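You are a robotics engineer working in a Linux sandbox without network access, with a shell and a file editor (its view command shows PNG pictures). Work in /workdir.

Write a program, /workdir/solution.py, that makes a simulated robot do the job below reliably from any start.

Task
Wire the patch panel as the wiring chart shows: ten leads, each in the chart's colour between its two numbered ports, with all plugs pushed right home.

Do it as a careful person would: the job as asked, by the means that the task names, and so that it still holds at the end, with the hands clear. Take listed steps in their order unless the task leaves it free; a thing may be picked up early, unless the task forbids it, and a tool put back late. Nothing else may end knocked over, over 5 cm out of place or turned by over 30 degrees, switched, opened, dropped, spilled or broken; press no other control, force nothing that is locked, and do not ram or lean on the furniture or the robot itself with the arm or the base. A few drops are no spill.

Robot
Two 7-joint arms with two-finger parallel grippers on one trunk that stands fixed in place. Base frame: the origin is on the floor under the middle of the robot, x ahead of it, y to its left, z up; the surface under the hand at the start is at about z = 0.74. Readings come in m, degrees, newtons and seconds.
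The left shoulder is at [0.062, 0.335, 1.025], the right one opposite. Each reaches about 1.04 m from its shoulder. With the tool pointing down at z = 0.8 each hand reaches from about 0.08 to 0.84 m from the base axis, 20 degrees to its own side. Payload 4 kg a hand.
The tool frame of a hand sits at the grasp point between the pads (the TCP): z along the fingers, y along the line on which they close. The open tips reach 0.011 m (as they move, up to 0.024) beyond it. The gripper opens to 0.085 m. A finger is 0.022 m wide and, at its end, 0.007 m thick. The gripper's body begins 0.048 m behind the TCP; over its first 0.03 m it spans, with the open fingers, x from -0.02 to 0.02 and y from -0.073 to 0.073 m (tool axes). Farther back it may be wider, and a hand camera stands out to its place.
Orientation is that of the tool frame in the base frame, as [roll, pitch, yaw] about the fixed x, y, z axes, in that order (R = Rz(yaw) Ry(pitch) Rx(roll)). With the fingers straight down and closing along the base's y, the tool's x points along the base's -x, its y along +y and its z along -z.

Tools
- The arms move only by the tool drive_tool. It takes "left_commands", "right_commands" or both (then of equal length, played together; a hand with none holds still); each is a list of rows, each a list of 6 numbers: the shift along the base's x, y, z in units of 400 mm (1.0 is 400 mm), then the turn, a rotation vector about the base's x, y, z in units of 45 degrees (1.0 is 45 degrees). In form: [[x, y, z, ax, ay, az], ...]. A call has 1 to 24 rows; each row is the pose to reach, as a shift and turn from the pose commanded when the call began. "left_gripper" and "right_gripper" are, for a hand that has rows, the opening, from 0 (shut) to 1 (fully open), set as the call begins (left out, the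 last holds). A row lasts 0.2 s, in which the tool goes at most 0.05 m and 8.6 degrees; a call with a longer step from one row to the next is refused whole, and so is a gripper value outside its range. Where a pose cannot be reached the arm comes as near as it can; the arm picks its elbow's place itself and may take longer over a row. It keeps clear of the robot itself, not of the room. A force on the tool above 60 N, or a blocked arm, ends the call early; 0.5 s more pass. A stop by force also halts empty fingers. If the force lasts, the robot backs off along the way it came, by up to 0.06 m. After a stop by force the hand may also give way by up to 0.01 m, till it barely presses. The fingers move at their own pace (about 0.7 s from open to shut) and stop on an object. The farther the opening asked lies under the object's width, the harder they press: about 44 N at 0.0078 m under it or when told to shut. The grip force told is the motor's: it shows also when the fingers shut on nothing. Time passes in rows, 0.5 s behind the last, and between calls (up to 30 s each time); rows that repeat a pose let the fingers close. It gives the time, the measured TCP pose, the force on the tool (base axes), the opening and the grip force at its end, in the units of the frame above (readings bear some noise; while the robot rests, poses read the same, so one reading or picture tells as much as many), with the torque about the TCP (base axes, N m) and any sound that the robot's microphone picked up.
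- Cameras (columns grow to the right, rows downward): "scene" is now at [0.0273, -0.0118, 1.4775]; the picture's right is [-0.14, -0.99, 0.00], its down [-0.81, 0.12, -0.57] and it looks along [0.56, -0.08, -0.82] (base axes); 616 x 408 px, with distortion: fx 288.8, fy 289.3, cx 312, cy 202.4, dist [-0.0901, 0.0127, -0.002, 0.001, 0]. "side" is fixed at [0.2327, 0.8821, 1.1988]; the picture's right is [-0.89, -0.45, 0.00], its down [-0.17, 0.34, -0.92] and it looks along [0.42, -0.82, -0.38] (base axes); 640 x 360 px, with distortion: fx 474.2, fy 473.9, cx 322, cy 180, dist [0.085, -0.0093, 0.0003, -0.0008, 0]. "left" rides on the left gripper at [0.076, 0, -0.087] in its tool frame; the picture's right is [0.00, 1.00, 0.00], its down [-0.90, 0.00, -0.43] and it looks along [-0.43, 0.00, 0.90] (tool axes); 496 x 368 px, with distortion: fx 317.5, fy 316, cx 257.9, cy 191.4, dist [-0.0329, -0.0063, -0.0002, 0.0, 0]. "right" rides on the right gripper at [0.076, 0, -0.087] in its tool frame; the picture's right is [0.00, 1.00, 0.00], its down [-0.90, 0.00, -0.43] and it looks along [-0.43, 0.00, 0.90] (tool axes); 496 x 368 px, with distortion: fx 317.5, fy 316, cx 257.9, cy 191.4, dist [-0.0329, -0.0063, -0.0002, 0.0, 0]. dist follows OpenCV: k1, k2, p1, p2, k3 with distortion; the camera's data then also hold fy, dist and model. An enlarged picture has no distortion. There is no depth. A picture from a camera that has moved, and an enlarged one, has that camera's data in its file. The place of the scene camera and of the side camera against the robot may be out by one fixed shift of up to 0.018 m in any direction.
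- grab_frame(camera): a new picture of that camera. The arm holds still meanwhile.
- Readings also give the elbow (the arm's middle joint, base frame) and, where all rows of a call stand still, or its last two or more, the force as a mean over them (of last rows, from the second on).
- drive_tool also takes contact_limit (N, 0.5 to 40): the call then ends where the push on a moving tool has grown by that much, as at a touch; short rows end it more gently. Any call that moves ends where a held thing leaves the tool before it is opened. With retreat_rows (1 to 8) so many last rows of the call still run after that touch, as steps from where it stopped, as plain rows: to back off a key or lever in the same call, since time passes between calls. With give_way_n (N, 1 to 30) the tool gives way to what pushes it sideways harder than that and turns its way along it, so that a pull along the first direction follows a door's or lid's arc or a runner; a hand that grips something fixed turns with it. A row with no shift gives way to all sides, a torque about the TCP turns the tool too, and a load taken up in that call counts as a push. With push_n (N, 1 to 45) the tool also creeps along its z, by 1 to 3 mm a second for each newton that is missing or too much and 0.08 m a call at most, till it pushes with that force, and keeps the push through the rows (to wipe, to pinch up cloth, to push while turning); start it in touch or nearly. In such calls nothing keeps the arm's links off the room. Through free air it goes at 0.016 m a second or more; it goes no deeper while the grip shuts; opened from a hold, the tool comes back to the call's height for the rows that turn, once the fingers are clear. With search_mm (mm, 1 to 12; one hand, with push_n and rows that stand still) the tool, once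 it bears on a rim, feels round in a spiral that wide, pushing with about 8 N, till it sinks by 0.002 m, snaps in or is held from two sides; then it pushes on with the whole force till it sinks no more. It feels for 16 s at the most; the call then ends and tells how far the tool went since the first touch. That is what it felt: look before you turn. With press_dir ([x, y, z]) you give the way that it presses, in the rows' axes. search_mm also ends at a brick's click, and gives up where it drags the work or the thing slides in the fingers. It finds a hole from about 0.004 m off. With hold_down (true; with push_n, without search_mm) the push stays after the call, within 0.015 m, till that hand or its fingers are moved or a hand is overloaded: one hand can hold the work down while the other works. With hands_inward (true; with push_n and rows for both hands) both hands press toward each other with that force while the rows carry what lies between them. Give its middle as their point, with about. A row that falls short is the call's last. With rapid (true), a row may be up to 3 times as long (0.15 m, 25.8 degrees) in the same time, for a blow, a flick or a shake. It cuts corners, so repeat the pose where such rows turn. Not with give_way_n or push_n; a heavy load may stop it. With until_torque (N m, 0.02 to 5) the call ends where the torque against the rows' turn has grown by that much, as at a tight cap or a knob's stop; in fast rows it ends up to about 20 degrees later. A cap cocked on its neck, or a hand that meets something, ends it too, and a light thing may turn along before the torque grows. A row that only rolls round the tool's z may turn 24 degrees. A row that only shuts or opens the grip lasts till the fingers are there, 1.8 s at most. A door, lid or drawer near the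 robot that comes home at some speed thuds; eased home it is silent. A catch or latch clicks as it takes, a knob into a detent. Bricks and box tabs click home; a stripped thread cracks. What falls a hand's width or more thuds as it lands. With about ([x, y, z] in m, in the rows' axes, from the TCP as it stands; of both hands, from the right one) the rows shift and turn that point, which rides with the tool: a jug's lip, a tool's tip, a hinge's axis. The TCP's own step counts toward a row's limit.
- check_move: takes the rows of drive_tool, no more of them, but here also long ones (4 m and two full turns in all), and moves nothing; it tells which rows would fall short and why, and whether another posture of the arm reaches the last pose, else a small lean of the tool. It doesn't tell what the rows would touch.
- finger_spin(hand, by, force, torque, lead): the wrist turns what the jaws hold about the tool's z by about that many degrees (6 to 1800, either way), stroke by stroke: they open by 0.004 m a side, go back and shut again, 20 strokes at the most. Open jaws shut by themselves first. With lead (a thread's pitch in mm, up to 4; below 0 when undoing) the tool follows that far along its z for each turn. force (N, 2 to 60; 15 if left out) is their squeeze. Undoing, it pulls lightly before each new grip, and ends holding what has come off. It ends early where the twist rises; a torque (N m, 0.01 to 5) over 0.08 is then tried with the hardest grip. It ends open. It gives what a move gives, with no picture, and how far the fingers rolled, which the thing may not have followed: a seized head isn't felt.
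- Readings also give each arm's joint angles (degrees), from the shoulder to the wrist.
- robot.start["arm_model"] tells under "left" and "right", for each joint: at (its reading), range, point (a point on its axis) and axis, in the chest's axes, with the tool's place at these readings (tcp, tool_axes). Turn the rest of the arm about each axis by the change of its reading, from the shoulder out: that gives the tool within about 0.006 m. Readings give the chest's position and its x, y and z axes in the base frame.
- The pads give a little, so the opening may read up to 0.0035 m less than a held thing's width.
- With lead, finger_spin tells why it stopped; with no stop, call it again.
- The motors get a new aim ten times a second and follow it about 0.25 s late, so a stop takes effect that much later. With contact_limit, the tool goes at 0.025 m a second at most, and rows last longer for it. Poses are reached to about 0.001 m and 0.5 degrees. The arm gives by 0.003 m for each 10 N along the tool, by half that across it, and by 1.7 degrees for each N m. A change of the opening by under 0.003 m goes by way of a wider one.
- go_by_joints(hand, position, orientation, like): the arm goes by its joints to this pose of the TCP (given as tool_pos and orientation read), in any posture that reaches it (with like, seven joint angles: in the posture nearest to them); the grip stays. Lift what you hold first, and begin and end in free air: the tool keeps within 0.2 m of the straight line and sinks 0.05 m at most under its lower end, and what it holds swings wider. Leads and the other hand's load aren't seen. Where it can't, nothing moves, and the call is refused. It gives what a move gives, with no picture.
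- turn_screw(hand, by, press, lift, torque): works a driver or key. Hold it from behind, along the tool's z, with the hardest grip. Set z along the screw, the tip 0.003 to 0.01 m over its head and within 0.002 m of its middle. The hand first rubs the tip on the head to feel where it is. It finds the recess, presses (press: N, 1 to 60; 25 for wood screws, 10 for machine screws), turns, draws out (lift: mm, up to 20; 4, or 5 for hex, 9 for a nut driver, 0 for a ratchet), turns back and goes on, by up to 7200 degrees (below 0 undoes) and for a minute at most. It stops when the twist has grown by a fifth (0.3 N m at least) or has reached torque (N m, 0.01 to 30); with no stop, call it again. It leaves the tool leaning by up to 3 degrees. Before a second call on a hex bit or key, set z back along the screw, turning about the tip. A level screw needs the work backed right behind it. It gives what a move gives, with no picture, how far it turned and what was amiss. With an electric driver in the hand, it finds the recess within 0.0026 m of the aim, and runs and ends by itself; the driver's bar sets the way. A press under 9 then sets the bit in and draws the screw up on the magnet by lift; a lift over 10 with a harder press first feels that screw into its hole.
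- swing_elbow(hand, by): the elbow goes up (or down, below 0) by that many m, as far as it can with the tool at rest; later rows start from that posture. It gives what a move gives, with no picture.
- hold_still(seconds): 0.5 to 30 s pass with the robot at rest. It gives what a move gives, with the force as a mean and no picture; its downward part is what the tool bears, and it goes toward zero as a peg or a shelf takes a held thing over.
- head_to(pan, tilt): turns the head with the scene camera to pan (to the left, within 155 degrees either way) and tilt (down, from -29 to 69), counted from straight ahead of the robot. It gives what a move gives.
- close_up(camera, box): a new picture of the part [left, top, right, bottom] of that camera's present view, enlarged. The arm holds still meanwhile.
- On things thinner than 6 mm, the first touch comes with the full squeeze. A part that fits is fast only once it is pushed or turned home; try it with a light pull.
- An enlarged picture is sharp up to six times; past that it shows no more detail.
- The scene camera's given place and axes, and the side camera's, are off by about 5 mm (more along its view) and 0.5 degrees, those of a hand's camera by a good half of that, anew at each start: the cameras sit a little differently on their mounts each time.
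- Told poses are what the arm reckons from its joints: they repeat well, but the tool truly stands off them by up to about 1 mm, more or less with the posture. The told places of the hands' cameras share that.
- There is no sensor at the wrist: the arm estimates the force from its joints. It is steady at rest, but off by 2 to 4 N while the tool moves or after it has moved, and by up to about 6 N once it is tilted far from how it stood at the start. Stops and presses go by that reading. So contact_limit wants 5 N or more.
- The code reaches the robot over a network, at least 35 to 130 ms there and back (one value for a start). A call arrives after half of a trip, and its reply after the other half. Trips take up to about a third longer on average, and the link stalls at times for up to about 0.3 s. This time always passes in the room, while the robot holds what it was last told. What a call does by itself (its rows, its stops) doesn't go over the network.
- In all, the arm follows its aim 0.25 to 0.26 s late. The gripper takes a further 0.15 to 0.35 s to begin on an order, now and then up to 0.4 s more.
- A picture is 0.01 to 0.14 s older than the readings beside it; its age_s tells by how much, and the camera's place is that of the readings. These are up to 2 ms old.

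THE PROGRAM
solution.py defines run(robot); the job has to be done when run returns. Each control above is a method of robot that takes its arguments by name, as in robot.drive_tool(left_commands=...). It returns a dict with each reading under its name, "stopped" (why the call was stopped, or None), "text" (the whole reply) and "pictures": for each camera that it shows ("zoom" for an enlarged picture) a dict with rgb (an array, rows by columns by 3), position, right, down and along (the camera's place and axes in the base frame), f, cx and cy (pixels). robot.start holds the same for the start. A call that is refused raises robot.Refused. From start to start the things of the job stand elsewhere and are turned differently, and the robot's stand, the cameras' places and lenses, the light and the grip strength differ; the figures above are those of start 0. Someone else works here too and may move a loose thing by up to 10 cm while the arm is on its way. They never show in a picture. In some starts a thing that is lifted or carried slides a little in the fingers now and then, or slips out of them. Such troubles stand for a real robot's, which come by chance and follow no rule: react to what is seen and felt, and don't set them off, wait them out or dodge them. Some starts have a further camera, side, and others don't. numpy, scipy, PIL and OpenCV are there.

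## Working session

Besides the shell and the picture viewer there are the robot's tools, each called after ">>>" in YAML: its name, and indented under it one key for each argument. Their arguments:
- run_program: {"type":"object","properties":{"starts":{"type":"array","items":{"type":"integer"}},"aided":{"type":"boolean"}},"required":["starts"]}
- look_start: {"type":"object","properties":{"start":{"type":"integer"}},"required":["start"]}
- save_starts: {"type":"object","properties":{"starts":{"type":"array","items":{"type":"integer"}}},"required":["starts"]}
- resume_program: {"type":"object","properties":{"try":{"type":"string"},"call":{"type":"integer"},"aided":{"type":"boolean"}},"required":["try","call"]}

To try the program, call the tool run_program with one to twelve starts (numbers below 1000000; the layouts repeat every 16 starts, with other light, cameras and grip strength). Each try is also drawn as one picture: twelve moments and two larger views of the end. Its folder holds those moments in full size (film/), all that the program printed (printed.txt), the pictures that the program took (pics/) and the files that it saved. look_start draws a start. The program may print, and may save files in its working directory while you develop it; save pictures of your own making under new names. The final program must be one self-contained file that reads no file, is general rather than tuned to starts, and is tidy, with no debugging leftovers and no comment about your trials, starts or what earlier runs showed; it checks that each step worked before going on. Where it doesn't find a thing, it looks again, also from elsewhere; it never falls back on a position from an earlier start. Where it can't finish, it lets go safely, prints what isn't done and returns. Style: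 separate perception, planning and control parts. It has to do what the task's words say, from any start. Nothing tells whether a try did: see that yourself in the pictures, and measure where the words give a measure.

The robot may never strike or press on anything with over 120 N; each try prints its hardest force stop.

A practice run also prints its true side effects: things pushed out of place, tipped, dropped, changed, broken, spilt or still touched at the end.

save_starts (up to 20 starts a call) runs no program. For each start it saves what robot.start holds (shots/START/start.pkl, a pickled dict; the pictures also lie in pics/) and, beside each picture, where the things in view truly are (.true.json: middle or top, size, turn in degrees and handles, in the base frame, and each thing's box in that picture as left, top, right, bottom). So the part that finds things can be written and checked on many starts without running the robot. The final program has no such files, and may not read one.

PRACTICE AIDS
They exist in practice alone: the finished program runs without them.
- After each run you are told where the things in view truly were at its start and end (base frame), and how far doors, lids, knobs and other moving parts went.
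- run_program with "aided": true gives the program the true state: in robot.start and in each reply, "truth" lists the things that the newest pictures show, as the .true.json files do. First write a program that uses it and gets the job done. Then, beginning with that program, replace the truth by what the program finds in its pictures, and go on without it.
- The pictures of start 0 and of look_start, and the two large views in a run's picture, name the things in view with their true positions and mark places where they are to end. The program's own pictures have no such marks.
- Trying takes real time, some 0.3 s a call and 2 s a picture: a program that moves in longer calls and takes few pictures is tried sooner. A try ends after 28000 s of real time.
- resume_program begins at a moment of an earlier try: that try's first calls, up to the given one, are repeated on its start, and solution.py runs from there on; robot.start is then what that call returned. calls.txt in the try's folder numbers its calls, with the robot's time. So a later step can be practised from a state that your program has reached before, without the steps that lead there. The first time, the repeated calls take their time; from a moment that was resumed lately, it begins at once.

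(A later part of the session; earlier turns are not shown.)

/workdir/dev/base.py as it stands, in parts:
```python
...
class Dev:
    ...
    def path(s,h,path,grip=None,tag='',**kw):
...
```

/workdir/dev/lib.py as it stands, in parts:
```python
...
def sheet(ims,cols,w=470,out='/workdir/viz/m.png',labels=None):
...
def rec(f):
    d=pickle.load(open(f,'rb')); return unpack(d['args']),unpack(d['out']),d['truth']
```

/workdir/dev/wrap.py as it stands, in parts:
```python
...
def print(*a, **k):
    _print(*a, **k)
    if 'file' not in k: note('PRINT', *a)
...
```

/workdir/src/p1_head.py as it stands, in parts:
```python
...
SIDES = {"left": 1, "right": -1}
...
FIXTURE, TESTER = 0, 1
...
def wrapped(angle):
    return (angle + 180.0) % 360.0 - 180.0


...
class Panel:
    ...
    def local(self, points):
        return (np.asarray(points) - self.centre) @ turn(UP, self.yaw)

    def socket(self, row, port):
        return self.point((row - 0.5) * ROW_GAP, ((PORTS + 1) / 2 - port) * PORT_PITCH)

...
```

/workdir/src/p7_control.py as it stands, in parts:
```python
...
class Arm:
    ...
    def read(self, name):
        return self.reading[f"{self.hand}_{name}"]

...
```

```bash
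cd /workdir; R=runs/013_start28; ls $R | head -5; ls $R/pics | wc -l; awk '/=== WIRE right red/{p=1} /=== WIRE right black/{p=0} p' $R/log.txt | cut -c1-220 | head -150
```

```text
0038_measure_lying_plug.pkl
0047_measure_held_plug.pkl
0056_seating_gap.pkl
0064_measure_lying_plug.pkl
0070_measure_held_plug.pkl
342
[82 161s] === WIRE right red lead, TESTER 8 to FIXTURE 7 checkpoint 82
[83 168s]   . go_by l [0.4049, 0.5406, 1.0398] F [-0.1, 1.8, -1.9] w 0.0208 q [-91, 42, -99, 98, 44, 80, -12]  
[84 169s]   . drive l [0.4049, 0.5406, 1.0399] F [-1.1, 0.8, -1.8] w 0.0208 q [-91, 42, -99, 98, 44, 80, -12]  
[85 171s]   . drive r [0.4018, -0.1791, 1.0407] F [0.0, -0.6, -1.2] w 0.0284 q [-36, 31, -96, 103, 41, 78, -67] {'right_gripper': 0.32941176470588235} 
[86 171s] plugs red [([0.368, -0.067], -180, 1.25)]
[87 174s]   . go_by r [0.3357, -0.0972, 0.9094] F [1.0, 0.5, 0.0] w 0.0284 q [-8, 36, -71, 112, 40, 61, -82]  
[88 175s]   . drive r [0.3364, -0.0968, 0.8435] F [0.3, -1.1, -1.4] w 0.0284 q [-2, 42, -63, 117, 48, 52, -88]  
[89 175s] plugs red [([0.368, -0.067], -180, 1.25)]
[90 176s]   . drive r [0.3362, -0.0369, 0.844] F [-0.2, -0.1, -0.5] w 0.0284 q [8, 45, -60, 110, 48, 56, -92]  
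[91 176s] plugs red [([0.368, -0.067], -180, 1.25)]
[91 176s] measure_lying_plug red [ 0.3688 -0.0678  0.7459] az -179 pitch -0 low -0.4 score 0.89 truth-est [ 0.1631 -0.1828  0.0848] cpu 1.2
[91 176s] obstructed False
[92 180s]   . drive r [0.3798, -0.0673, 0.7796] F [0.2, -0.4, -1.8] w 0.0284 q [0, 70, -61, 84, 36, 78, -63] {'right_gripper': 0.32941176470588235} 
[93 181s]   . drive r [0.3803, -0.0674, 0.7671] F [0.7, 0.8, -0.8] w 0.0284 q [0, 71, -60, 84, 36, 76, -63] {'contact_limit': 9.0} 
[94 182s]   . drive r [0.3803, -0.0674, 0.7671] F [1.2, 1.0, -1.2] w 0.0116 q [0, 71, -60, 84, 36, 76, -63] {'right_gripper': 0.0} 
[95 186s]   . drive r [0.394, -0.0677, 1.0666] F [0.8, 1.2, -2.1] w 0.0116 q [-4, 36, -75, 78, 30, 93, -66]  
[96 190s]   . go_by r [0.3768, 0.0184, 1.0663] F [-0.1, -0.4, -0.8] w 0.0116 q [24, 32, -45, 68, 23, 93, 4]  
[97 193s]   . drive r [0.3655, 0.0145, 1.0085] F [-2.3, 0.1, 0.5] w 0.0116 q [-37, 44, -84, 130, 11, 2, 67]  
[98 196s]   . drive r [0.4852, 0.0314, 0.8782] F [-2.2, -0.3, 2.1] w 0.0116 q [-26, 69, -66, 114, 19, 1, 72]  
[99 197s]   . drive r [0.5245, 0.0365, 0.8462] F [-3.2, -0.5, 2.4] w 0.0116 q [-24, 74, -64, 108, 15, 1, 67]  
[100 197s] measure_held_plug red score 2.97 dtip ax -0.5 n -1.8 y -0.3 rot -3.0 truth-est [ 0.1579  0.0315 -0.4663] cpu 0.1
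[101 200s]   . drive r [0.5698, 0.1111, 0.8289] F [-2.2, 0.3, -0.2] w 0.0116 q [-14, 80, -64, 95, 16, 3, 67]  
[102 201s]   . drive r [0.5694, 0.1108, 0.8183] F [-2.9, 0.3, 4.2] w 0.0116 q [-14, 82, -64, 95, 17, 2, 68] {'contact_limit': 9.0} 
[102 201s] entered 1 8 [-0.2 -0.5 -4.5]
[103 202s]   . drive r [0.5695, 0.1113, 0.8073] F [-4.6, -2.9, 18.5] w 0.0116 q [-14, 84, -65, 95, 18, 2, 69] {'push_n': 26.0} {'heard': 'snap'}
[104 204s]   . drive r [0.5693, 0.1111, 0.8071] F [-2.6, 0.0, 2.7] w 0.0208 q [-15, 85, -65, 95, 18, 2, 69] {'right_gripper': 0.24705882352941178} 
[105 205s]   . drive r [0.5694, 0.112, 0.8991] F [-1.4, 1.4, 1.1] w 0.0208 q [-14, 72, -66, 96, 13, 6, 62]  
[106 206s]   . drive r [0.5696, 0.1116, 0.9086] F [-1.5, 1.7, -4.3] w 0.0208 q [-15, 72, -68, 96, 13, 6, 62]  
[107 211s]   . go_by r [0.562, 0.0669, 0.9098] F [-2.8, 1.1, 0.8] w 0.0208 q [-15, 60, -51, 101, -69, 19, 138]  
[108 212s]   . drive r [0.5616, 0.0672, 0.8444] F [-2.6, -0.3, -0.1] w 0.0208 q [-17, 72, -55, 100, -72, 12, 151] {'right_gripper': 0.24705882352941178} 
[109 212s] seating_gap red 0.0 truth-est [-0.0429 -0.4039 -0.1518] cpu 0.1
[110 214s]   . drive r [0.555, 0.031, 0.9064] F [-1.7, 1.1, 1.5] w 0.0208 q [-20, 59, -51, 104, -68, 21, 139]  
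[111 224s]   . go_by r [0.3495, 0.0765, 0.9095] F [-1.4, 0.3, -0.7] w 0.0208 q [32, 33, -37, 97, 31, 51, -47]  
[112 225s]   . drive r [0.3494, 0.0759, 0.8609] F [1.0, 1.4, -1.4] w 0.0281 q [34, 37, -34, 101, 35, 44, -51] {'right_gripper': 0.32941176470588235} 
[113 225s] plugs red []
[114 227s]   . drive r [0.3485, 0.1331, 0.981] F [0.4, -0.2, -1.1] w 0.0281 q [48, 34, -27, 76, 26, 71, -79] {'right_gripper': 0.32941176470588235} 
[115 227s] plugs red []
[116 233s]   . go_by r [0.4728, 0.0904, 0.91] F [-0.8, 0.5, -1.4] w 0.0281 q [21, 45, -42, 77, 30, 59, 5]  
[117 234s]   . drive r [0.4722, 0.0908, 0.8808] F [0.0, 0.6, -2.3] w 0.0281 q [22, 47, -41, 80, 31, 55, 4] {'right_gripper': 0.32941176470588235} 
[118 234s] plugs red [([0.578, 0.133], 170, 1.13), ([0.475, 0.19], -170, 0.72)]
[119 235s]   . drive r [0.4731, 0.0897, 0.9099] F [-1.1, 0.3, -0.7] w 0.0281 q [21, 45, -42, 78, 29, 59, 5]  
[120 238s]   . go_by r [0.4488, 0.1547, 0.9103] F [0.4, 0.0, -1.1] w 0.0281 q [39, 53, -31, 55, 25, 78, -55]  
[121 239s]   . drive r [0.4487, 0.1547, 0.8889] F [-0.1, 1.2, -0.7] w 0.0281 q [39, 54, -31, 57, 25, 75, -55]  
[122 239s] plugs red [([0.505, 0.18], 0, 0.74), ([0.474, 0.18], -180, 0.7)]
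[123 241s]   . drive r [0.4381, 0.2136, 0.8894] F [-0.5, -0.3, -2.1] w 0.0281 q [46, 60, -29, 42, 25, 82, -55]  
[124 241s] plugs red [([0.479, 0.137], -180, 0.71)]
[124 241s] measure_lying_plug red [0.4784 0.1703 0.8506] az -157 pitch 46 low 89.2 score 0.03  cpu 4.4
[125 246s]   . drive r [0.4388, 0.2137, 0.91] F [0.3, 1.4, -2.6] w 0.0281 q [47, 59, -29, 40, 25, 85, -55]  
[126 249s]   . go_by r [0.3879, -0.0171, 0.9808] F [0.5, 0.4, -0.7] w 0.0281 q [8, 31, -62, 96, 40, 69, -81]  
[127 250s]   . drive r [0.3881, -0.0168, 0.9809] F [0.6, 1.1, -0.8] w 0.0281 q [8, 32, -62, 96, 40, 69, -81] {'right_gripper': 0.32941176470588235} 
[128 250s] plugs red [([0.431, 0.123], -110, 0.92)]
[129 256s]   . go_by r [0.4477, 0.083, 0.9097] F [-0.2, 1.3, -1.5] w 0.0281 q [29, 46, -37, 71, 27, 71, 5]  
[130 257s]   . drive r [0.4478, 0.0826, 0.8439] F [-0.5, 0.3, -1.2] w 0.0281 q [29, 50, -34, 76, 30, 62, 3]  
[131 257s] plugs red [([0.431, 0.117], -110, 0.83)]
[132 259s]   . drive r [0.3917, 0.1036, 0.8441] F [0.5, -0.1, -1.6] w 0.0281 q [34, 48, -34, 81, 29, 60, -4]  
[133 259s] plugs red []
[133 259s] measure_lying_plug red [0.4339 0.1186 0.7621] az -125 pitch 51 low -0.9 score 0.86 truth-est [-0.1686 -0.5408 -0.5775] cpu 2.3
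[133 259s] obstructed False
[134 263s]   . drive r [0.4294, 0.1106, 0.8047] F [-2.5, -3.4, 8.6] w 0.0292 q [37, 42, -18, 103, 37, 18, -28] {'right_gripper': 0.32941176470588235} 
[135 264s]   . drive r [0.4254, 0.111, 0.7901] F [-4.3, -2.0, 2.0] w 0.0292 q [36, 44, -19, 102, 37, 17, -27]  
[136 265s]   . drive r [0.424, 0.1116, 0.7871] F [-4.5, 0.7, -0.5] w 0.0284 q [36, 44, -19, 102, 37, 17, -27] {'contact_limit': 9.0} {'stopped': "stopped in row 2 (right hand): LIMIT"}
[136 265s] PRINT red lead, TESTER 8 to FIXTURE 7: something lies under the fingers
[137 265s]   . drive r [0.4241, 0.1115, 0.7871] F [-5.8, 0.6, -0.8] w 0.0284 q [36, 45, -19, 102, 37, 17, -26] {'right_gripper': 0.32941176470588235} 
[138 267s]   . drive r [0.4204, 0.0989, 0.8464] F [-0.3, 1.5, 0.5] w 0.0281 q [31, 38, -26, 103, 33, 24, -22]  
[139 267s]   . drive r [0.4157, 0.0998, 0.8445] F [-0.2, -0.5, 0.7] w 0.0281 q [32, 38, -25, 103, 33, 24, -23]  
[140 269s]   . drive r [0.3492, 0.0763, 0.8612] F [-0.2, -0.1, 0.6] w 0.0281 q [43, 34, -20, 101, 24, 40, -42] {'right_gripper': 0.32941176470588235} 
[141 269s] plugs red []
[142 270s]   . drive r [0.3494, 0.0761, 0.9097] F [0.2, 1.4, -1.1] w 0.0281 q [42, 30, -22, 98, 21, 47, -39]  
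[143 273s]   . go_by r [0.3491, 0.1329, 0.9805] F [0.3, 0.0, -1.5] w 0.0281 q [48, 34, -27, 76, 26, 71, -78]  
[144 274s]   . drive r [0.3492, 0.1327, 0.9805] F [0.5, -0.2, -1.5] w 0.0281 q [48, 34, -27, 76, 26, 71, -78] {'right_gripper': 0.32941176470588235} 
[145 274s] plugs red []
[146 280s]   . go_by r [0.4725, 0.0901, 0.9098] F [0.3, -0.3, -1.2] w 0.0281 q [21, 45, -42, 78, 30, 59, 4]  
[147 280s]   . drive r [0.4718, 0.0908, 0.8802] F [0.1, -1.0, -0.5] w 0.0281 q [21, 47, -41, 80, 31, 55, 3] {'right_gripper': 0.32941176470588235} 
[148 280s] plugs red [([0.578, 0.133], 170, 1.13)]
[149 282s]   . drive r [0.473, 0.09, 0.9107] F [-0.3, 0.3, -2.0] w 0.0281 q [21, 45, -42, 78, 30, 59, 5]  
[150 287s]   . go_by r [0.3889, -0.0174, 0.9811] F [-0.9, 1.1, 0.9] w 0.0281 q [8, 31, -62, 96, 40, 69, -81]  
[151 288s]   . drive r [0.3889, -0.0173, 0.9809] F [-1.0, 0.7, 1.0] w 0.0281 q [8, 31, -62, 96, 40, 69, -81] {'right_gripper': 0.32941176470588235} 
[152 288s] plugs red [([0.43, 0.124], -110, 0.96)]
[153 293s]   . go_by r [0.4469, 0.0844, 0.9101] F [0.2, -0.9, 0.6] w 0.0281 q [29, 46, -37, 71, 27, 71, 5]  
[154 295s]   . drive r [0.4471, 0.0841, 0.844] F [0.1, -0.1, -1.4] w 0.0281 q [30, 50, -34, 76, 29, 63, 3]  
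[155 295s] plugs red [([0.43, 0.118], -110, 0.86)]
[156 296s]   . drive r [0.3901, 0.1045, 0.8442] F [1.1, 0.3, -1.1] w 0.0281 q [34, 48, -34, 81, 29, 60, -4]  
[157 296s] plugs red []
[157 296s] measure_lying_plug red [0.4334 0.1201 0.7624] az -124 pitch 50 low -0.3 score 0.86 truth-est [ 0.269  -0.0193 -0.8293] cpu 2.3
[157 296s] obstructed False
[158 300s]   . drive r [0.4298, 0.1122, 0.8045] F [-1.3, -1.9, 9.3] w 0.0292 q [35, 43, -21, 101, 36, 20, -24] {'right_gripper': 0.32941176470588235} 
[159 301s]   . drive r [0.425, 0.1127, 0.7913] F [-0.6, 0.7, -0.4] w 0.0292 q [35, 45, -21, 101, 36, 20, -24]  
[160 302s]   . drive r [0.4233, 0.113, 0.7884] F [-3.6, 1.5, -1.4] w 0.0284 q [35, 45, -21, 101, 36, 19, -24] {'contact_limit': 9.0} {'stopped': "stopped in row 2 (right hand): LIMIT"}
[160 302s] PRINT red lead, TESTER 8 to FIXTURE 7: something lies under the fingers
[161 303s]   . drive r [0.4234, 0.1129, 0.7886] F [-3.9, 2.5, -1.5] w 0.0284 q [35, 45, -22, 101, 36, 20, -23] {'right_gripper': 0.32941176470588235} 
[162 304s]   . drive r [0.4194, 0.1013, 0.8483] F [0.0, 0.1, -1.6] w 0.0281 q [30, 39, -27, 101, 32, 27, -20]  
[163 305s]   . drive r [0.4161, 0.1011, 0.8459] F [0.0, 0.7, -0.1] w 0.0281 q [31, 39, -27, 102, 32, 26, -20]  
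[164 306s]   . drive r [0.3507, 0.0767, 0.8605] F [0.1, -0.2, -1.4] w 0.0281 q [43, 34, -20, 102, 24, 39, -42] {'right_gripper': 0.32941176470588235} 
[165 306s] plugs red [([0.431, 0.119], -110, 0.69)]
[166 308s]   . drive r [0.3497, 0.0758, 0.9101] F [-0.3, -0.2, -2.0] w 0.0281 q [41, 29, -23, 98, 21, 47, -38]  
[167 311s]   . go_by r [0.4486, 0.0789, 0.9099] F [-0.8, 0.8, -0.3] w 0.0281 q [28, 46, -38, 71, 28, 71, 4]  
[168 312s]   . drive r [0.4479, 0.0788, 0.8434] F [0.5, 0.1, -2.0] w 0.0281 q [28, 51, -35, 76, 30, 63, 2]  
[169 312s] plugs red [([0.429, 0.119], -110, 0.95)]
[170 314s]   . drive r [0.3916, 0.0991, 0.8443] F [0.1, 0.8, -1.8] w 0.0281 q [33, 48, -36, 82, 31, 60, -5]  
[171 314s] plugs red []
[171 314s] measure_lying_plug red [0.433  0.1212 0.7604] az -122 pitch 47 low -1.2 score 0.86 truth-est [-0.2184 -0.0793  1.0989] cpu 1.7
[171 314s] obstructed False
[172 317s]   . drive r [0.439, 0.1179, 0.8054] F [2.9, -8.8, 17.4] w 0.0313 q [35, 55, -30, 73, 30, 60, -13] {'right_gripper': 0.32941176470588235} 
[173 318s]   . drive r [0.4248, 0.1251, 0.7829] F [-3.2, -0.8, 0.8] w 0.0305 q [35, 57, -31, 73, 29, 58, -12]  
[173 318s] PRINT red lead, TESTER 8 to FIXTURE 7: the right arm fell short of its aim
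[174 319s]   . drive r [0.4248, 0.1251, 0.7829] F [-3.2, -1.1, 1.1] w 0.0305 q [35, 57, -31, 73, 29, 58, -12] {'right_gripper': 0.32941176470588235} 
[175 320s]   . drive r [0.428, 0.1243, 0.8423] F [0.5, 0.5, -2.1] w 0.0281 q [35, 52, -33, 70, 27, 65, -10]  
[176 321s]   . drive r [0.4275, 0.124, 0.9098] F [1.0, -0.2, -2.1] w 0.0281 q [34, 49, -35, 65, 25, 74, -8]  
[177 324s]   . go_by r [0.3499, 0.0765, 0.9098] F [0.6, 0.3, -0.8] w 0.0281 q [32, 33, -37, 97, 31, 51, -47]  
[178 325s]   . drive r [0.3497, 0.0766, 0.8609] F [2.0, -0.6, -1.4] w 0.0281 q [35, 36, -33, 101, 35, 43, -51] {'right_gripper': 0.32941176470588235} 
[179 325s] plugs red []
[180 327s]   . drive r [0.3487, 0.1327, 0.9813] F [0.9, 1.4, -1.8] w 0.0281 q [48, 34, -26, 76, 25, 71, -78] {'right_gripper': 0.32941176470588235} 
[181 327s] plugs red []
[182 333s]   . go_by r [0.4732, 0.0904, 0.9101] F [-0.9, 1.0, -0.9] w 0.0281 q [21, 45, -42, 77, 30, 59, 4]  
[183 334s]   . drive r [0.4721, 0.0903, 0.8802] F [0.1, 1.7, -0.5] w 0.0281 q [22, 47, -41, 80, 31, 55, 3] {'right_gripper': 0.32941176470588235} 
[184 334s] plugs red [([0.577, 0.133], 170, 1.09)]
[185 335s]   . drive r [0.4733, 0.0896, 0.9101] F [0.2, -1.1, -1.8] w 0.0281 q [21, 45, -42, 78, 30, 59, 5]  
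[186 340s]   . go_by r [0.3887, -0.0167, 0.9811] F [-0.1, 0.3, 0.0] w 0.0281 q [8, 31, -62, 96, 40, 69, -80]  
[187 341s]   . drive r [0.3887, -0.0167, 0.9808] F [0.1, 0.3, -0.3] w 0.0281 q [8, 31, -62, 96, 40, 69, -80] {'right_gripper': 0.32941176470588235} 
[188 341s] plugs red [([0.431, 0.128], -100, 0.9)]
[189 347s]   . go_by r [0.4545, 0.0918, 0.91] F [0.2, -0.7, -1.5] w 0.0281 q [30, 48, -36, 68, 28, 73, 15]  
[190 348s]   . drive r [0.4547, 0.0909, 0.8436] F [1.4, 1.0, -1.1] w 0.0281 q [30, 52, -34, 73, 30, 64, 13]  
[191 348s] plugs red [([0.431, 0.124], -110, 0.91)]
[192 350s]   . drive r [0.3952, 0.1015, 0.844] F [0.8, -0.2, -1.5] w 0.0281 q [34, 48, -34, 81, 29, 60, 6]  
[193 350s] plugs red []
[193 350s] measure_lying_plug red [0.4342 0.126  0.7604] az -115 pitch 45 low -0.4 score 0.86 truth-est [ 0.4169 -0.7198 -1.0203] cpu 1.0
[193 350s] obstructed True
[194 352s]   . drive r [0.439, 0.1243, 0.8063] F [1.4, -4.6, 16.2] w 0.0308 q [37, 55, -28, 71, 28, 60, -4] {'right_gripper': 0.32941176470588235} 
[195 354s]   . drive r [0.4263, 0.129, 0.7843] F [-4.5, 1.8, 0.7] w 0.0284 q [37, 57, -29, 72, 27, 58, -3]  
[195 354s] PRINT red lead, TESTER 8 to FIXTURE 7: the right arm fell short of its aim
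[196 354s]   . drive r [0.4254, 0.1296, 0.7846] F [-3.1, 1.0, 0.6] w 0.03 q [37, 57, -29, 72, 27, 58, -3] {'right_gripper': 0.32941176470588235} 
[197 356s]   . drive r [0.4296, 0.1278, 0.8437] F [-0.4, -0.6, -0.7] w 0.0281 q [36, 52, -30, 70, 25, 65, -1]  
[198 357s]   . drive r [0.4302, 0.127, 0.9098] F [0.5, -0.1, -1.0] w 0.0281 q [36, 48, -31, 65, 23, 73, 1]  
[199 357s]   . drive r [0.4273, 0.1289, 0.91] F [1.5, 0.5, -0.9] w 0.0281 q [37, 48, -31, 65, 23, 73, 0]  
[200 361s]   . go_by r [0.3498, 0.0765, 0.9102] F [1.1, 0.2, -0.1] w 0.0281 q [32, 33, -37, 97, 32, 51, -48]  
[201 362s]   . drive r [0.35, 0.0763, 0.861] F [-0.6, -0.8, -0.7] w 0.0281 q [35, 36, -33, 101, 35, 44, -51] {'right_gripper': 0.32941176470588235} 
[202 362s] plugs red [([0.431, 0.127], -110, 0.85)]
[203 363s]   . drive r [0.3494, 0.0757, 0.9103] F [1.0, -0.4, -0.4] w 0.0281 q [33, 32, -36, 97, 31, 50, -47]  
[204 366s]   . go_by r [0.4484, 0.0866, 0.9101] F [0.9, -1.0, -1.4] w 0.0281 q [29, 46, -36, 70, 27, 71, 5]  
[205 368s]   . drive r [0.4483, 0.0868, 0.8438] F [0.5, -0.4, -0.9] w 0.0281 q [30, 51, -34, 75, 29, 63, 3]  
[206 368s] plugs red [([0.428, 0.125], -110, 1.06)]
[207 369s]   . drive r [0.3919, 0.1074, 0.8441] F [1.4, 0.1, -1.9] w 0.0281 q [35, 48, -33, 80, 28, 60, -4]  
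[208 369s] plugs red [([0.431, 0.123], -120, 0.77)]
[208 369s] measure_lying_plug red [0.4316 0.1271 0.7587] az -119 pitch 42 low -1.3 score 0.87 truth-est [0.0848 0.241  0.6775] cpu 1.0
[208 369s] obstructed True
[209 372s]   . drive r [0.4398, 0.1231, 0.8037] F [3.3, -9.0, 16.1] w 0.0324 q [36, 55, -30, 72, 30, 60, -9] {'right_gripper': 0.32941176470588235} 
[210 373s]   . drive r [0.431, 0.1318, 0.7959] F [-5.9, -0.2, 0.5] w 0.0373 q [36, 56, -30, 72, 29, 59, -9]  {'stopped': 'stopped in row 1 (right hand): the force on the tool passed its limit at 60 N (the readings are fr
[210 373s] PRINT red lead, TESTER 8 to FIXTURE 7: the right arm was stopped (stopped in row 1 (right hand): the force on the tool passed its limit at 60 N (the readings are from after the stop))
[211 375s]   . drive r [0.4347, 0.1302, 0.798] F [-1.3, 0.1, 2.4] w 0.0316 q [36, 56, -30, 72, 29, 59, -9] {'right_gripper': 0.32941176470588235} {'stops so far': '1, the hardest at 60 N'}
[212 376s]   . drive r [0.4346, 0.1292, 0.8566] F [0.7, 0.1, -1.6] w 0.0284 q [36, 51, -32, 69, 27, 66, -7]  {'stops so far': '1, the hardest at 60 N'}
```

```bash
cd /workdir; cat > dev/land.py <<'E'
exec(open('/workdir/dev/lib.py').read())
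import re
rows=[]
for R in sys.argv[1:]:
    txt=open(R+'/log.txt').read().split('\n')
    link=None; entered=False
    for l in txt:
        m=re.search(r'=== WIRE (\w+) (\w+) lead, TESTER (\d+)',l)
        if m: link=m.groups(); entered=False
        if 'entered 1' in l: entered=True
        m=re.match(r'\[(\d+) .*measure_lying_plug',l)
        if m and entered:
            a,o,_=rec(f'{R}/{int(m.group(1)):04d}_measure_lying_plug.pkl'); P=a[2]; side=SIDES[link[0]]
            s=P.local(P.socket(TESTER,int(link[2]))); c=P.local(o.centre); t=P.local(o.tip)
            rows.append((int(link[2]),R[-2:],c[0],(c[1]-s[1])*side,c[2]+0.045,wrapped(o.azimuth-P.yaw)*side,o.pitch,o.score,t[0])); entered=False
for r in sorted(rows): print('T%-2d %s ahead %.3f out %.3f h %.3f az %4.0f pitch %3.0f sc %.2f tip %.3f'%r)
E
python3 dev/land.py runs/013_*
```

```text
T1  17 ahead -0.145 out 0.034 h 0.013 az  155 pitch  29 sc 0.89 tip -0.167
T1  18 ahead -0.143 out 0.033 h 0.014 az  155 pitch  29 sc 0.88 tip -0.165
T1  19 ahead -0.151 out 0.023 h 0.012 az  163 pitch  26 sc 0.89 tip -0.176
T1  20 ahead -0.148 out 0.033 h 0.013 az  159 pitch  27 sc 0.89 tip -0.171
T1  22 ahead -0.144 out 0.033 h 0.014 az  156 pitch  29 sc 0.87 tip -0.166
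T1  28 ahead -0.139 out 0.033 h 0.015 az  153 pitch  31 sc 0.88 tip -0.161
T1  30 ahead -0.144 out 0.034 h 0.014 az  156 pitch  29 sc 0.88 tip -0.167
T1  42 ahead -0.140 out 0.033 h 0.015 az  154 pitch  31 sc 0.88 tip -0.162
T2  17 ahead -0.139 out 0.034 h 0.015 az  153 pitch  32 sc 0.85 tip -0.160
T2  18 ahead -0.138 out 0.032 h 0.014 az  152 pitch  31 sc 0.85 tip -0.159
T2  19 ahead -0.144 out 0.054 h 0.013 az  146 pitch  29 sc 0.86 tip -0.164
T2  20 ahead -0.157 out 0.032 h 0.009 az  144 pitch  17 sc 0.83 tip -0.178
T2  22 ahead -0.140 out 0.033 h 0.015 az  153 pitch  32 sc 0.84 tip -0.161
T2  28 ahead -0.138 out 0.033 h 0.015 az  151 pitch  33 sc 0.84 tip -0.158
T2  30 ahead -0.140 out 0.034 h 0.015 az  152 pitch  32 sc 0.86 tip -0.161
T2  42 ahead -0.140 out 0.032 h 0.014 az  152 pitch  32 sc 0.84 tip -0.161
T3  17 ahead -0.130 out 0.035 h 0.020 az  153 pitch  45 sc 0.88 tip -0.148
T3  18 ahead -0.171 out 0.042 h 0.007 az  141 pitch   8 sc 0.88 tip -0.192
T3  19 ahead -0.176 out 0.049 h 0.009 az  147 pitch  18 sc 0.88 tip -0.199
T3  20 ahead -0.120 out 0.064 h 0.016 az   94 pitch  33 sc 0.88 tip -0.121
T3  22 ahead -0.128 out 0.033 h 0.020 az  149 pitch  47 sc 0.87 tip -0.145
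T3  28 ahead -0.134 out 0.033 h 0.019 az  136 pitch  43 sc 0.88 tip -0.148
T3  30 ahead -0.134 out 0.020 h 0.018 az  168 pitch  38 sc 0.88 tip -0.156
T3  42 ahead -0.130 out 0.032 h 0.021 az  150 pitch  46 sc 0.87 tip -0.146
T5  17 ahead -0.141 out 0.032 h 0.014 az  151 pitch  30 sc 0.87 tip -0.162
T5  18 ahead -0.147 out 0.031 h 0.013 az  157 pitch  28 sc 0.88 tip -0.170
T5  19 ahead -0.145 out 0.030 h 0.013 az  158 pitch  28 sc 0.88 tip -0.168
T5  20 ahead -0.139 out 0.034 h 0.015 az  152 pitch  32 sc 0.86 tip -0.160
T5  22 ahead -0.141 out 0.033 h 0.015 az  152 pitch  31 sc 0.86 tip -0.162
T5  28 ahead -0.139 out 0.034 h 0.014 az  150 pitch  31 sc 0.88 tip -0.160
T5  30 ahead -0.141 out 0.036 h 0.015 az  153 pitch  32 sc 0.87 tip -0.163
T5  42 ahead -0.139 out 0.034 h 0.015 az  151 pitch  32 sc 0.85 tip -0.160
T7  17 ahead -0.144 out 0.030 h 0.014 az  157 pitch  30 sc 0.87 tip -0.166
T7  18 ahead -0.141 out 0.030 h 0.014 az  156 pitch  29 sc 0.88 tip -0.163
T7  19 ahead -0.144 out 0.036 h 0.013 az  154 pitch  29 sc 0.86 tip -0.166
T7  20 ahead -0.144 out 0.034 h 0.013 az  156 pitch  29 sc 0.88 tip -0.166
T7  22 ahead -0.144 out 0.032 h 0.014 az  156 pitch  29 sc 0.87 tip -0.166
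T7  28 ahead -0.141 out 0.034 h 0.014 az  153 pitch  30 sc 0.88 tip -0.163
T7  30 ahead -0.142 out 0.035 h 0.014 az  153 pitch  30 sc 0.88 tip -0.164
T7  42 ahead -0.142 out 0.032 h 0.014 az  156 pitch  31 sc 0.86 tip -0.164
T8  17 ahead -0.159 out 0.045 h 0.011 az  168 pitch  22 sc 0.86 tip -0.184
T8  18 ahead -0.139 out 0.035 h 0.014 az  153 pitch  30 sc 0.89 tip -0.161
T8  19 ahead -0.152 out 0.045 h 0.010 az  172 pitch  21 sc 0.88 tip -0.178
T8  20 ahead -0.017 out -0.039 h 0.155 az  165 pitch  41 sc 0.02 tip -0.037
T8  22 ahead -0.152 out 0.045 h 0.010 az  174 pitch  20 sc 0.88 tip -0.178
T8  28 ahead -0.050 out -0.038 h 0.110 az  157 pitch  46 sc 0.03 tip -0.068
T8  30 ahead -0.153 out 0.045 h 0.010 az  173 pitch  22 sc 0.86 tip -0.179
T8  42 ahead -0.154 out 0.044 h 0.010 az  176 pitch  21 sc 0.87 tip -0.180
T9  17 ahead -0.141 out 0.035 h 0.015 az  153 pitch  30 sc 0.82 tip -0.163
T9  18 ahead -0.143 out 0.035 h 0.013 az  156 pitch  30 sc 0.85 tip -0.165
T9  19 ahead -0.140 out 0.034 h 0.015 az  151 pitch  32 sc 0.87 tip -0.161
T9  20 ahead -0.137 out 0.035 h 0.015 az  154 pitch  32 sc 0.86 tip -0.159
T9  22 ahead -0.139 out 0.034 h 0.015 az  152 pitch  32 sc 0.88 tip -0.160
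T9  28 ahead -0.143 out 0.033 h 0.013 az  156 pitch  29 sc 0.87 tip -0.165
T9  30 ahead -0.141 out 0.034 h 0.014 az  152 pitch  31 sc 0.85 tip -0.162
T9  42 ahead -0.139 out 0.035 h 0.014 az  154 pitch  31 sc 0.85 tip -0.161
T10 17 ahead -0.163 out 0.043 h 0.008 az  133 pitch   9 sc 0.85 tip -0.182
T10 18 ahead -0.164 out 0.043 h 0.006 az  132 pitch   0 sc 0.80 tip -0.182
T10 19 ahead -0.138 out 0.026 h 0.019 az  126 pitch  42 sc 0.83 tip -0.150
T10 20 ahead -0.161 out 0.042 h 0.007 az  126 pitch  10 sc 0.83 tip -0.177
T10 22 ahead -0.134 out 0.031 h 0.020 az  130 pitch  45 sc 0.85 tip -0.146
T10 28 ahead -0.131 out 0.027 h 0.019 az  141 pitch  45 sc 0.81 tip -0.146
T10 30 ahead -0.128 out 0.042 h 0.016 az  117 pitch  36 sc 0.86 tip -0.138
T10 42 ahead -0.134 out 0.032 h 0.020 az  147 pitch  44 sc 0.82 tip -0.150
T11 17 ahead -0.140 out 0.034 h 0.015 az  155 pitch  32 sc 0.87 tip -0.161
T11 18 ahead -0.139 out 0.038 h 0.012 az  158 pitch  26 sc 0.87 tip -0.163
T11 19 ahead -0.139 out 0.034 h 0.014 az  155 pitch  31 sc 0.88 tip -0.161
T11 20 ahead -0.140 out 0.035 h 0.015 az  155 pitch  31 sc 0.86 tip -0.162
T11 22 ahead -0.141 out 0.034 h 0.014 az  156 pitch  30 sc 0.88 tip -0.164
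T11 28 ahead -0.146 out 0.035 h 0.014 az  157 pitch  29 sc 0.87 tip -0.168
T11 30 ahead -0.141 out 0.034 h 0.014 az  156 pitch  31 sc 0.86 tip -0.163
T11 42 ahead -0.142 out 0.033 h 0.015 az  157 pitch  31 sc 0.87 tip -0.164
T12 17 ahead -0.139 out 0.032 h 0.015 az  152 pitch  32 sc 0.87 tip -0.160
T12 18 ahead -0.142 out 0.033 h 0.015 az  153 pitch  30 sc 0.88 tip -0.164
T12 19 ahead -0.138 out 0.033 h 0.014 az  152 pitch  31 sc 0.88 tip -0.159
T12 20 ahead -0.140 out 0.033 h 0.013 az  153 pitch  29 sc 0.88 tip -0.162
T12 22 ahead -0.143 out 0.032 h 0.014 az  155 pitch  29 sc 0.88 tip -0.165
T12 28 ahead -0.144 out 0.030 h 0.014 az  154 pitch  29 sc 0.88 tip -0.166
T12 30 ahead -0.145 out 0.029 h 0.013 az  157 pitch  28 sc 0.87 tip -0.167
T12 42 ahead -0.141 out 0.030 h 0.014 az  153 pitch  29 sc 0.88 tip -0.163
```

```bash
cd /workdir; R=runs/013_start28; ls $R/pics | awk -F_ '$1+0>=84 && $1+0<=135' | grep png | tr '\n' ' '; cat > dev/pics.py <<'E'
exec(open('/workdir/dev/lib.py').read())
R,a,b=sys.argv[1],int(sys.argv[2]),int(sys.argv[3]); cols=int(sys.argv[4]) if len(sys.argv)>4 else 4
fs=[f for f in sorted(glob.glob(R+'/pics/*.png')) if a<=int(os.path.basename(f).split('_')[0])<=b]
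sheet([cv2.imread(f) for f in fs],cols,min(496,1900//cols),labels=[os.path.basename(f) for f in fs]); print(len(fs))
E
sed -n 84,135p $R/calls.txt | cut -c1-100 | grep -e grab -e close
```

```text
089_zoom.png 100_zoom.png 102_zoom.png 108_right.png 111_zoom.png 113_zoom.png 124_zoom.png 135_zoom.png 86 170.8 s grab_frame
89 174.9 s close_up
91 176.4 s close_up
100 197.2 s close_up
109 212.3 s close_up
113 225.0 s grab_frame
115 227.1 s grab_frame
118 233.6 s grab_frame
122 239.4 s close_up
124 240.7 s close_up
128 250.1 s grab_frame
131 257.1 s close_up
133 258.7 s close_up
```

```bash
cd /workdir; R=runs/013_start28; ls $R/pics | grep png | head -60 | tr '\n' ' '; cat $R/pics/100_zoom.json | head -30; sed -n 1,12p $R/calls.txt
```

```text
000_left.png 000_right.png 000_scene.png 000_side.png 010_scene.png 011_zoom.png 015_left.png 019_left.png 021_left.png 030_right.png 034_right.png 036_right.png 043_left.png 047_zoom.png 049_zoom.png 061_zoom.png 073_zoom.png 078_left.png 080_zoom.png 082_zoom.png 089_zoom.png 100_zoom.png 102_zoom.png 108_right.png 111_zoom.png 113_zoom.png 124_zoom.png 135_zoom.png 140_right.png 142_right.png 145_right.png 150_zoom.png 152_zoom.png 156_right.png 160_zoom.png 162_zoom.png 170_right.png 175_right.png 178_right.png 183_right.png 186_zoom.png 188_zoom.png 197_right.png 201_zoom.png 203_zoom.png 212_right.png 214_right.png 217_right.png 222_right.png 225_zoom.png 227_zoom.png 237_right.png 241_zoom.png 243_zoom.png 252_right.png 256_zoom.png 258_zoom.png 268_right.png 270_right.png 273_right.png {"position": [0.4653, 0.3014, 0.9519], "right": [-0.9851, -0.1717, -0.0047], "down": [-0.134, 0.7852, -0.6045], "along": [0.1074, -0.595, -0.7965], "f": 946.7, "cx": 251.6, "cy": 149.2, "age_s": 0.02}1 1.0 s drive_tool
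2 10.5 s go_by_joints
3 11.5 s drive_tool
4 12.5 s drive_tool
5 21.7 s go_by_joints
6 22.7 s drive_tool
7 23.9 s head_to
8 23.9 s grab_frame
9 25.4 s close_up
10 29.2 s go_by_joints
11 30.2 s drive_tool
12 30.2 s grab_frame
```

```bash
cd /workdir; python3 dev/pics.py runs/013_start28 100 165 4
```

```text
15
```

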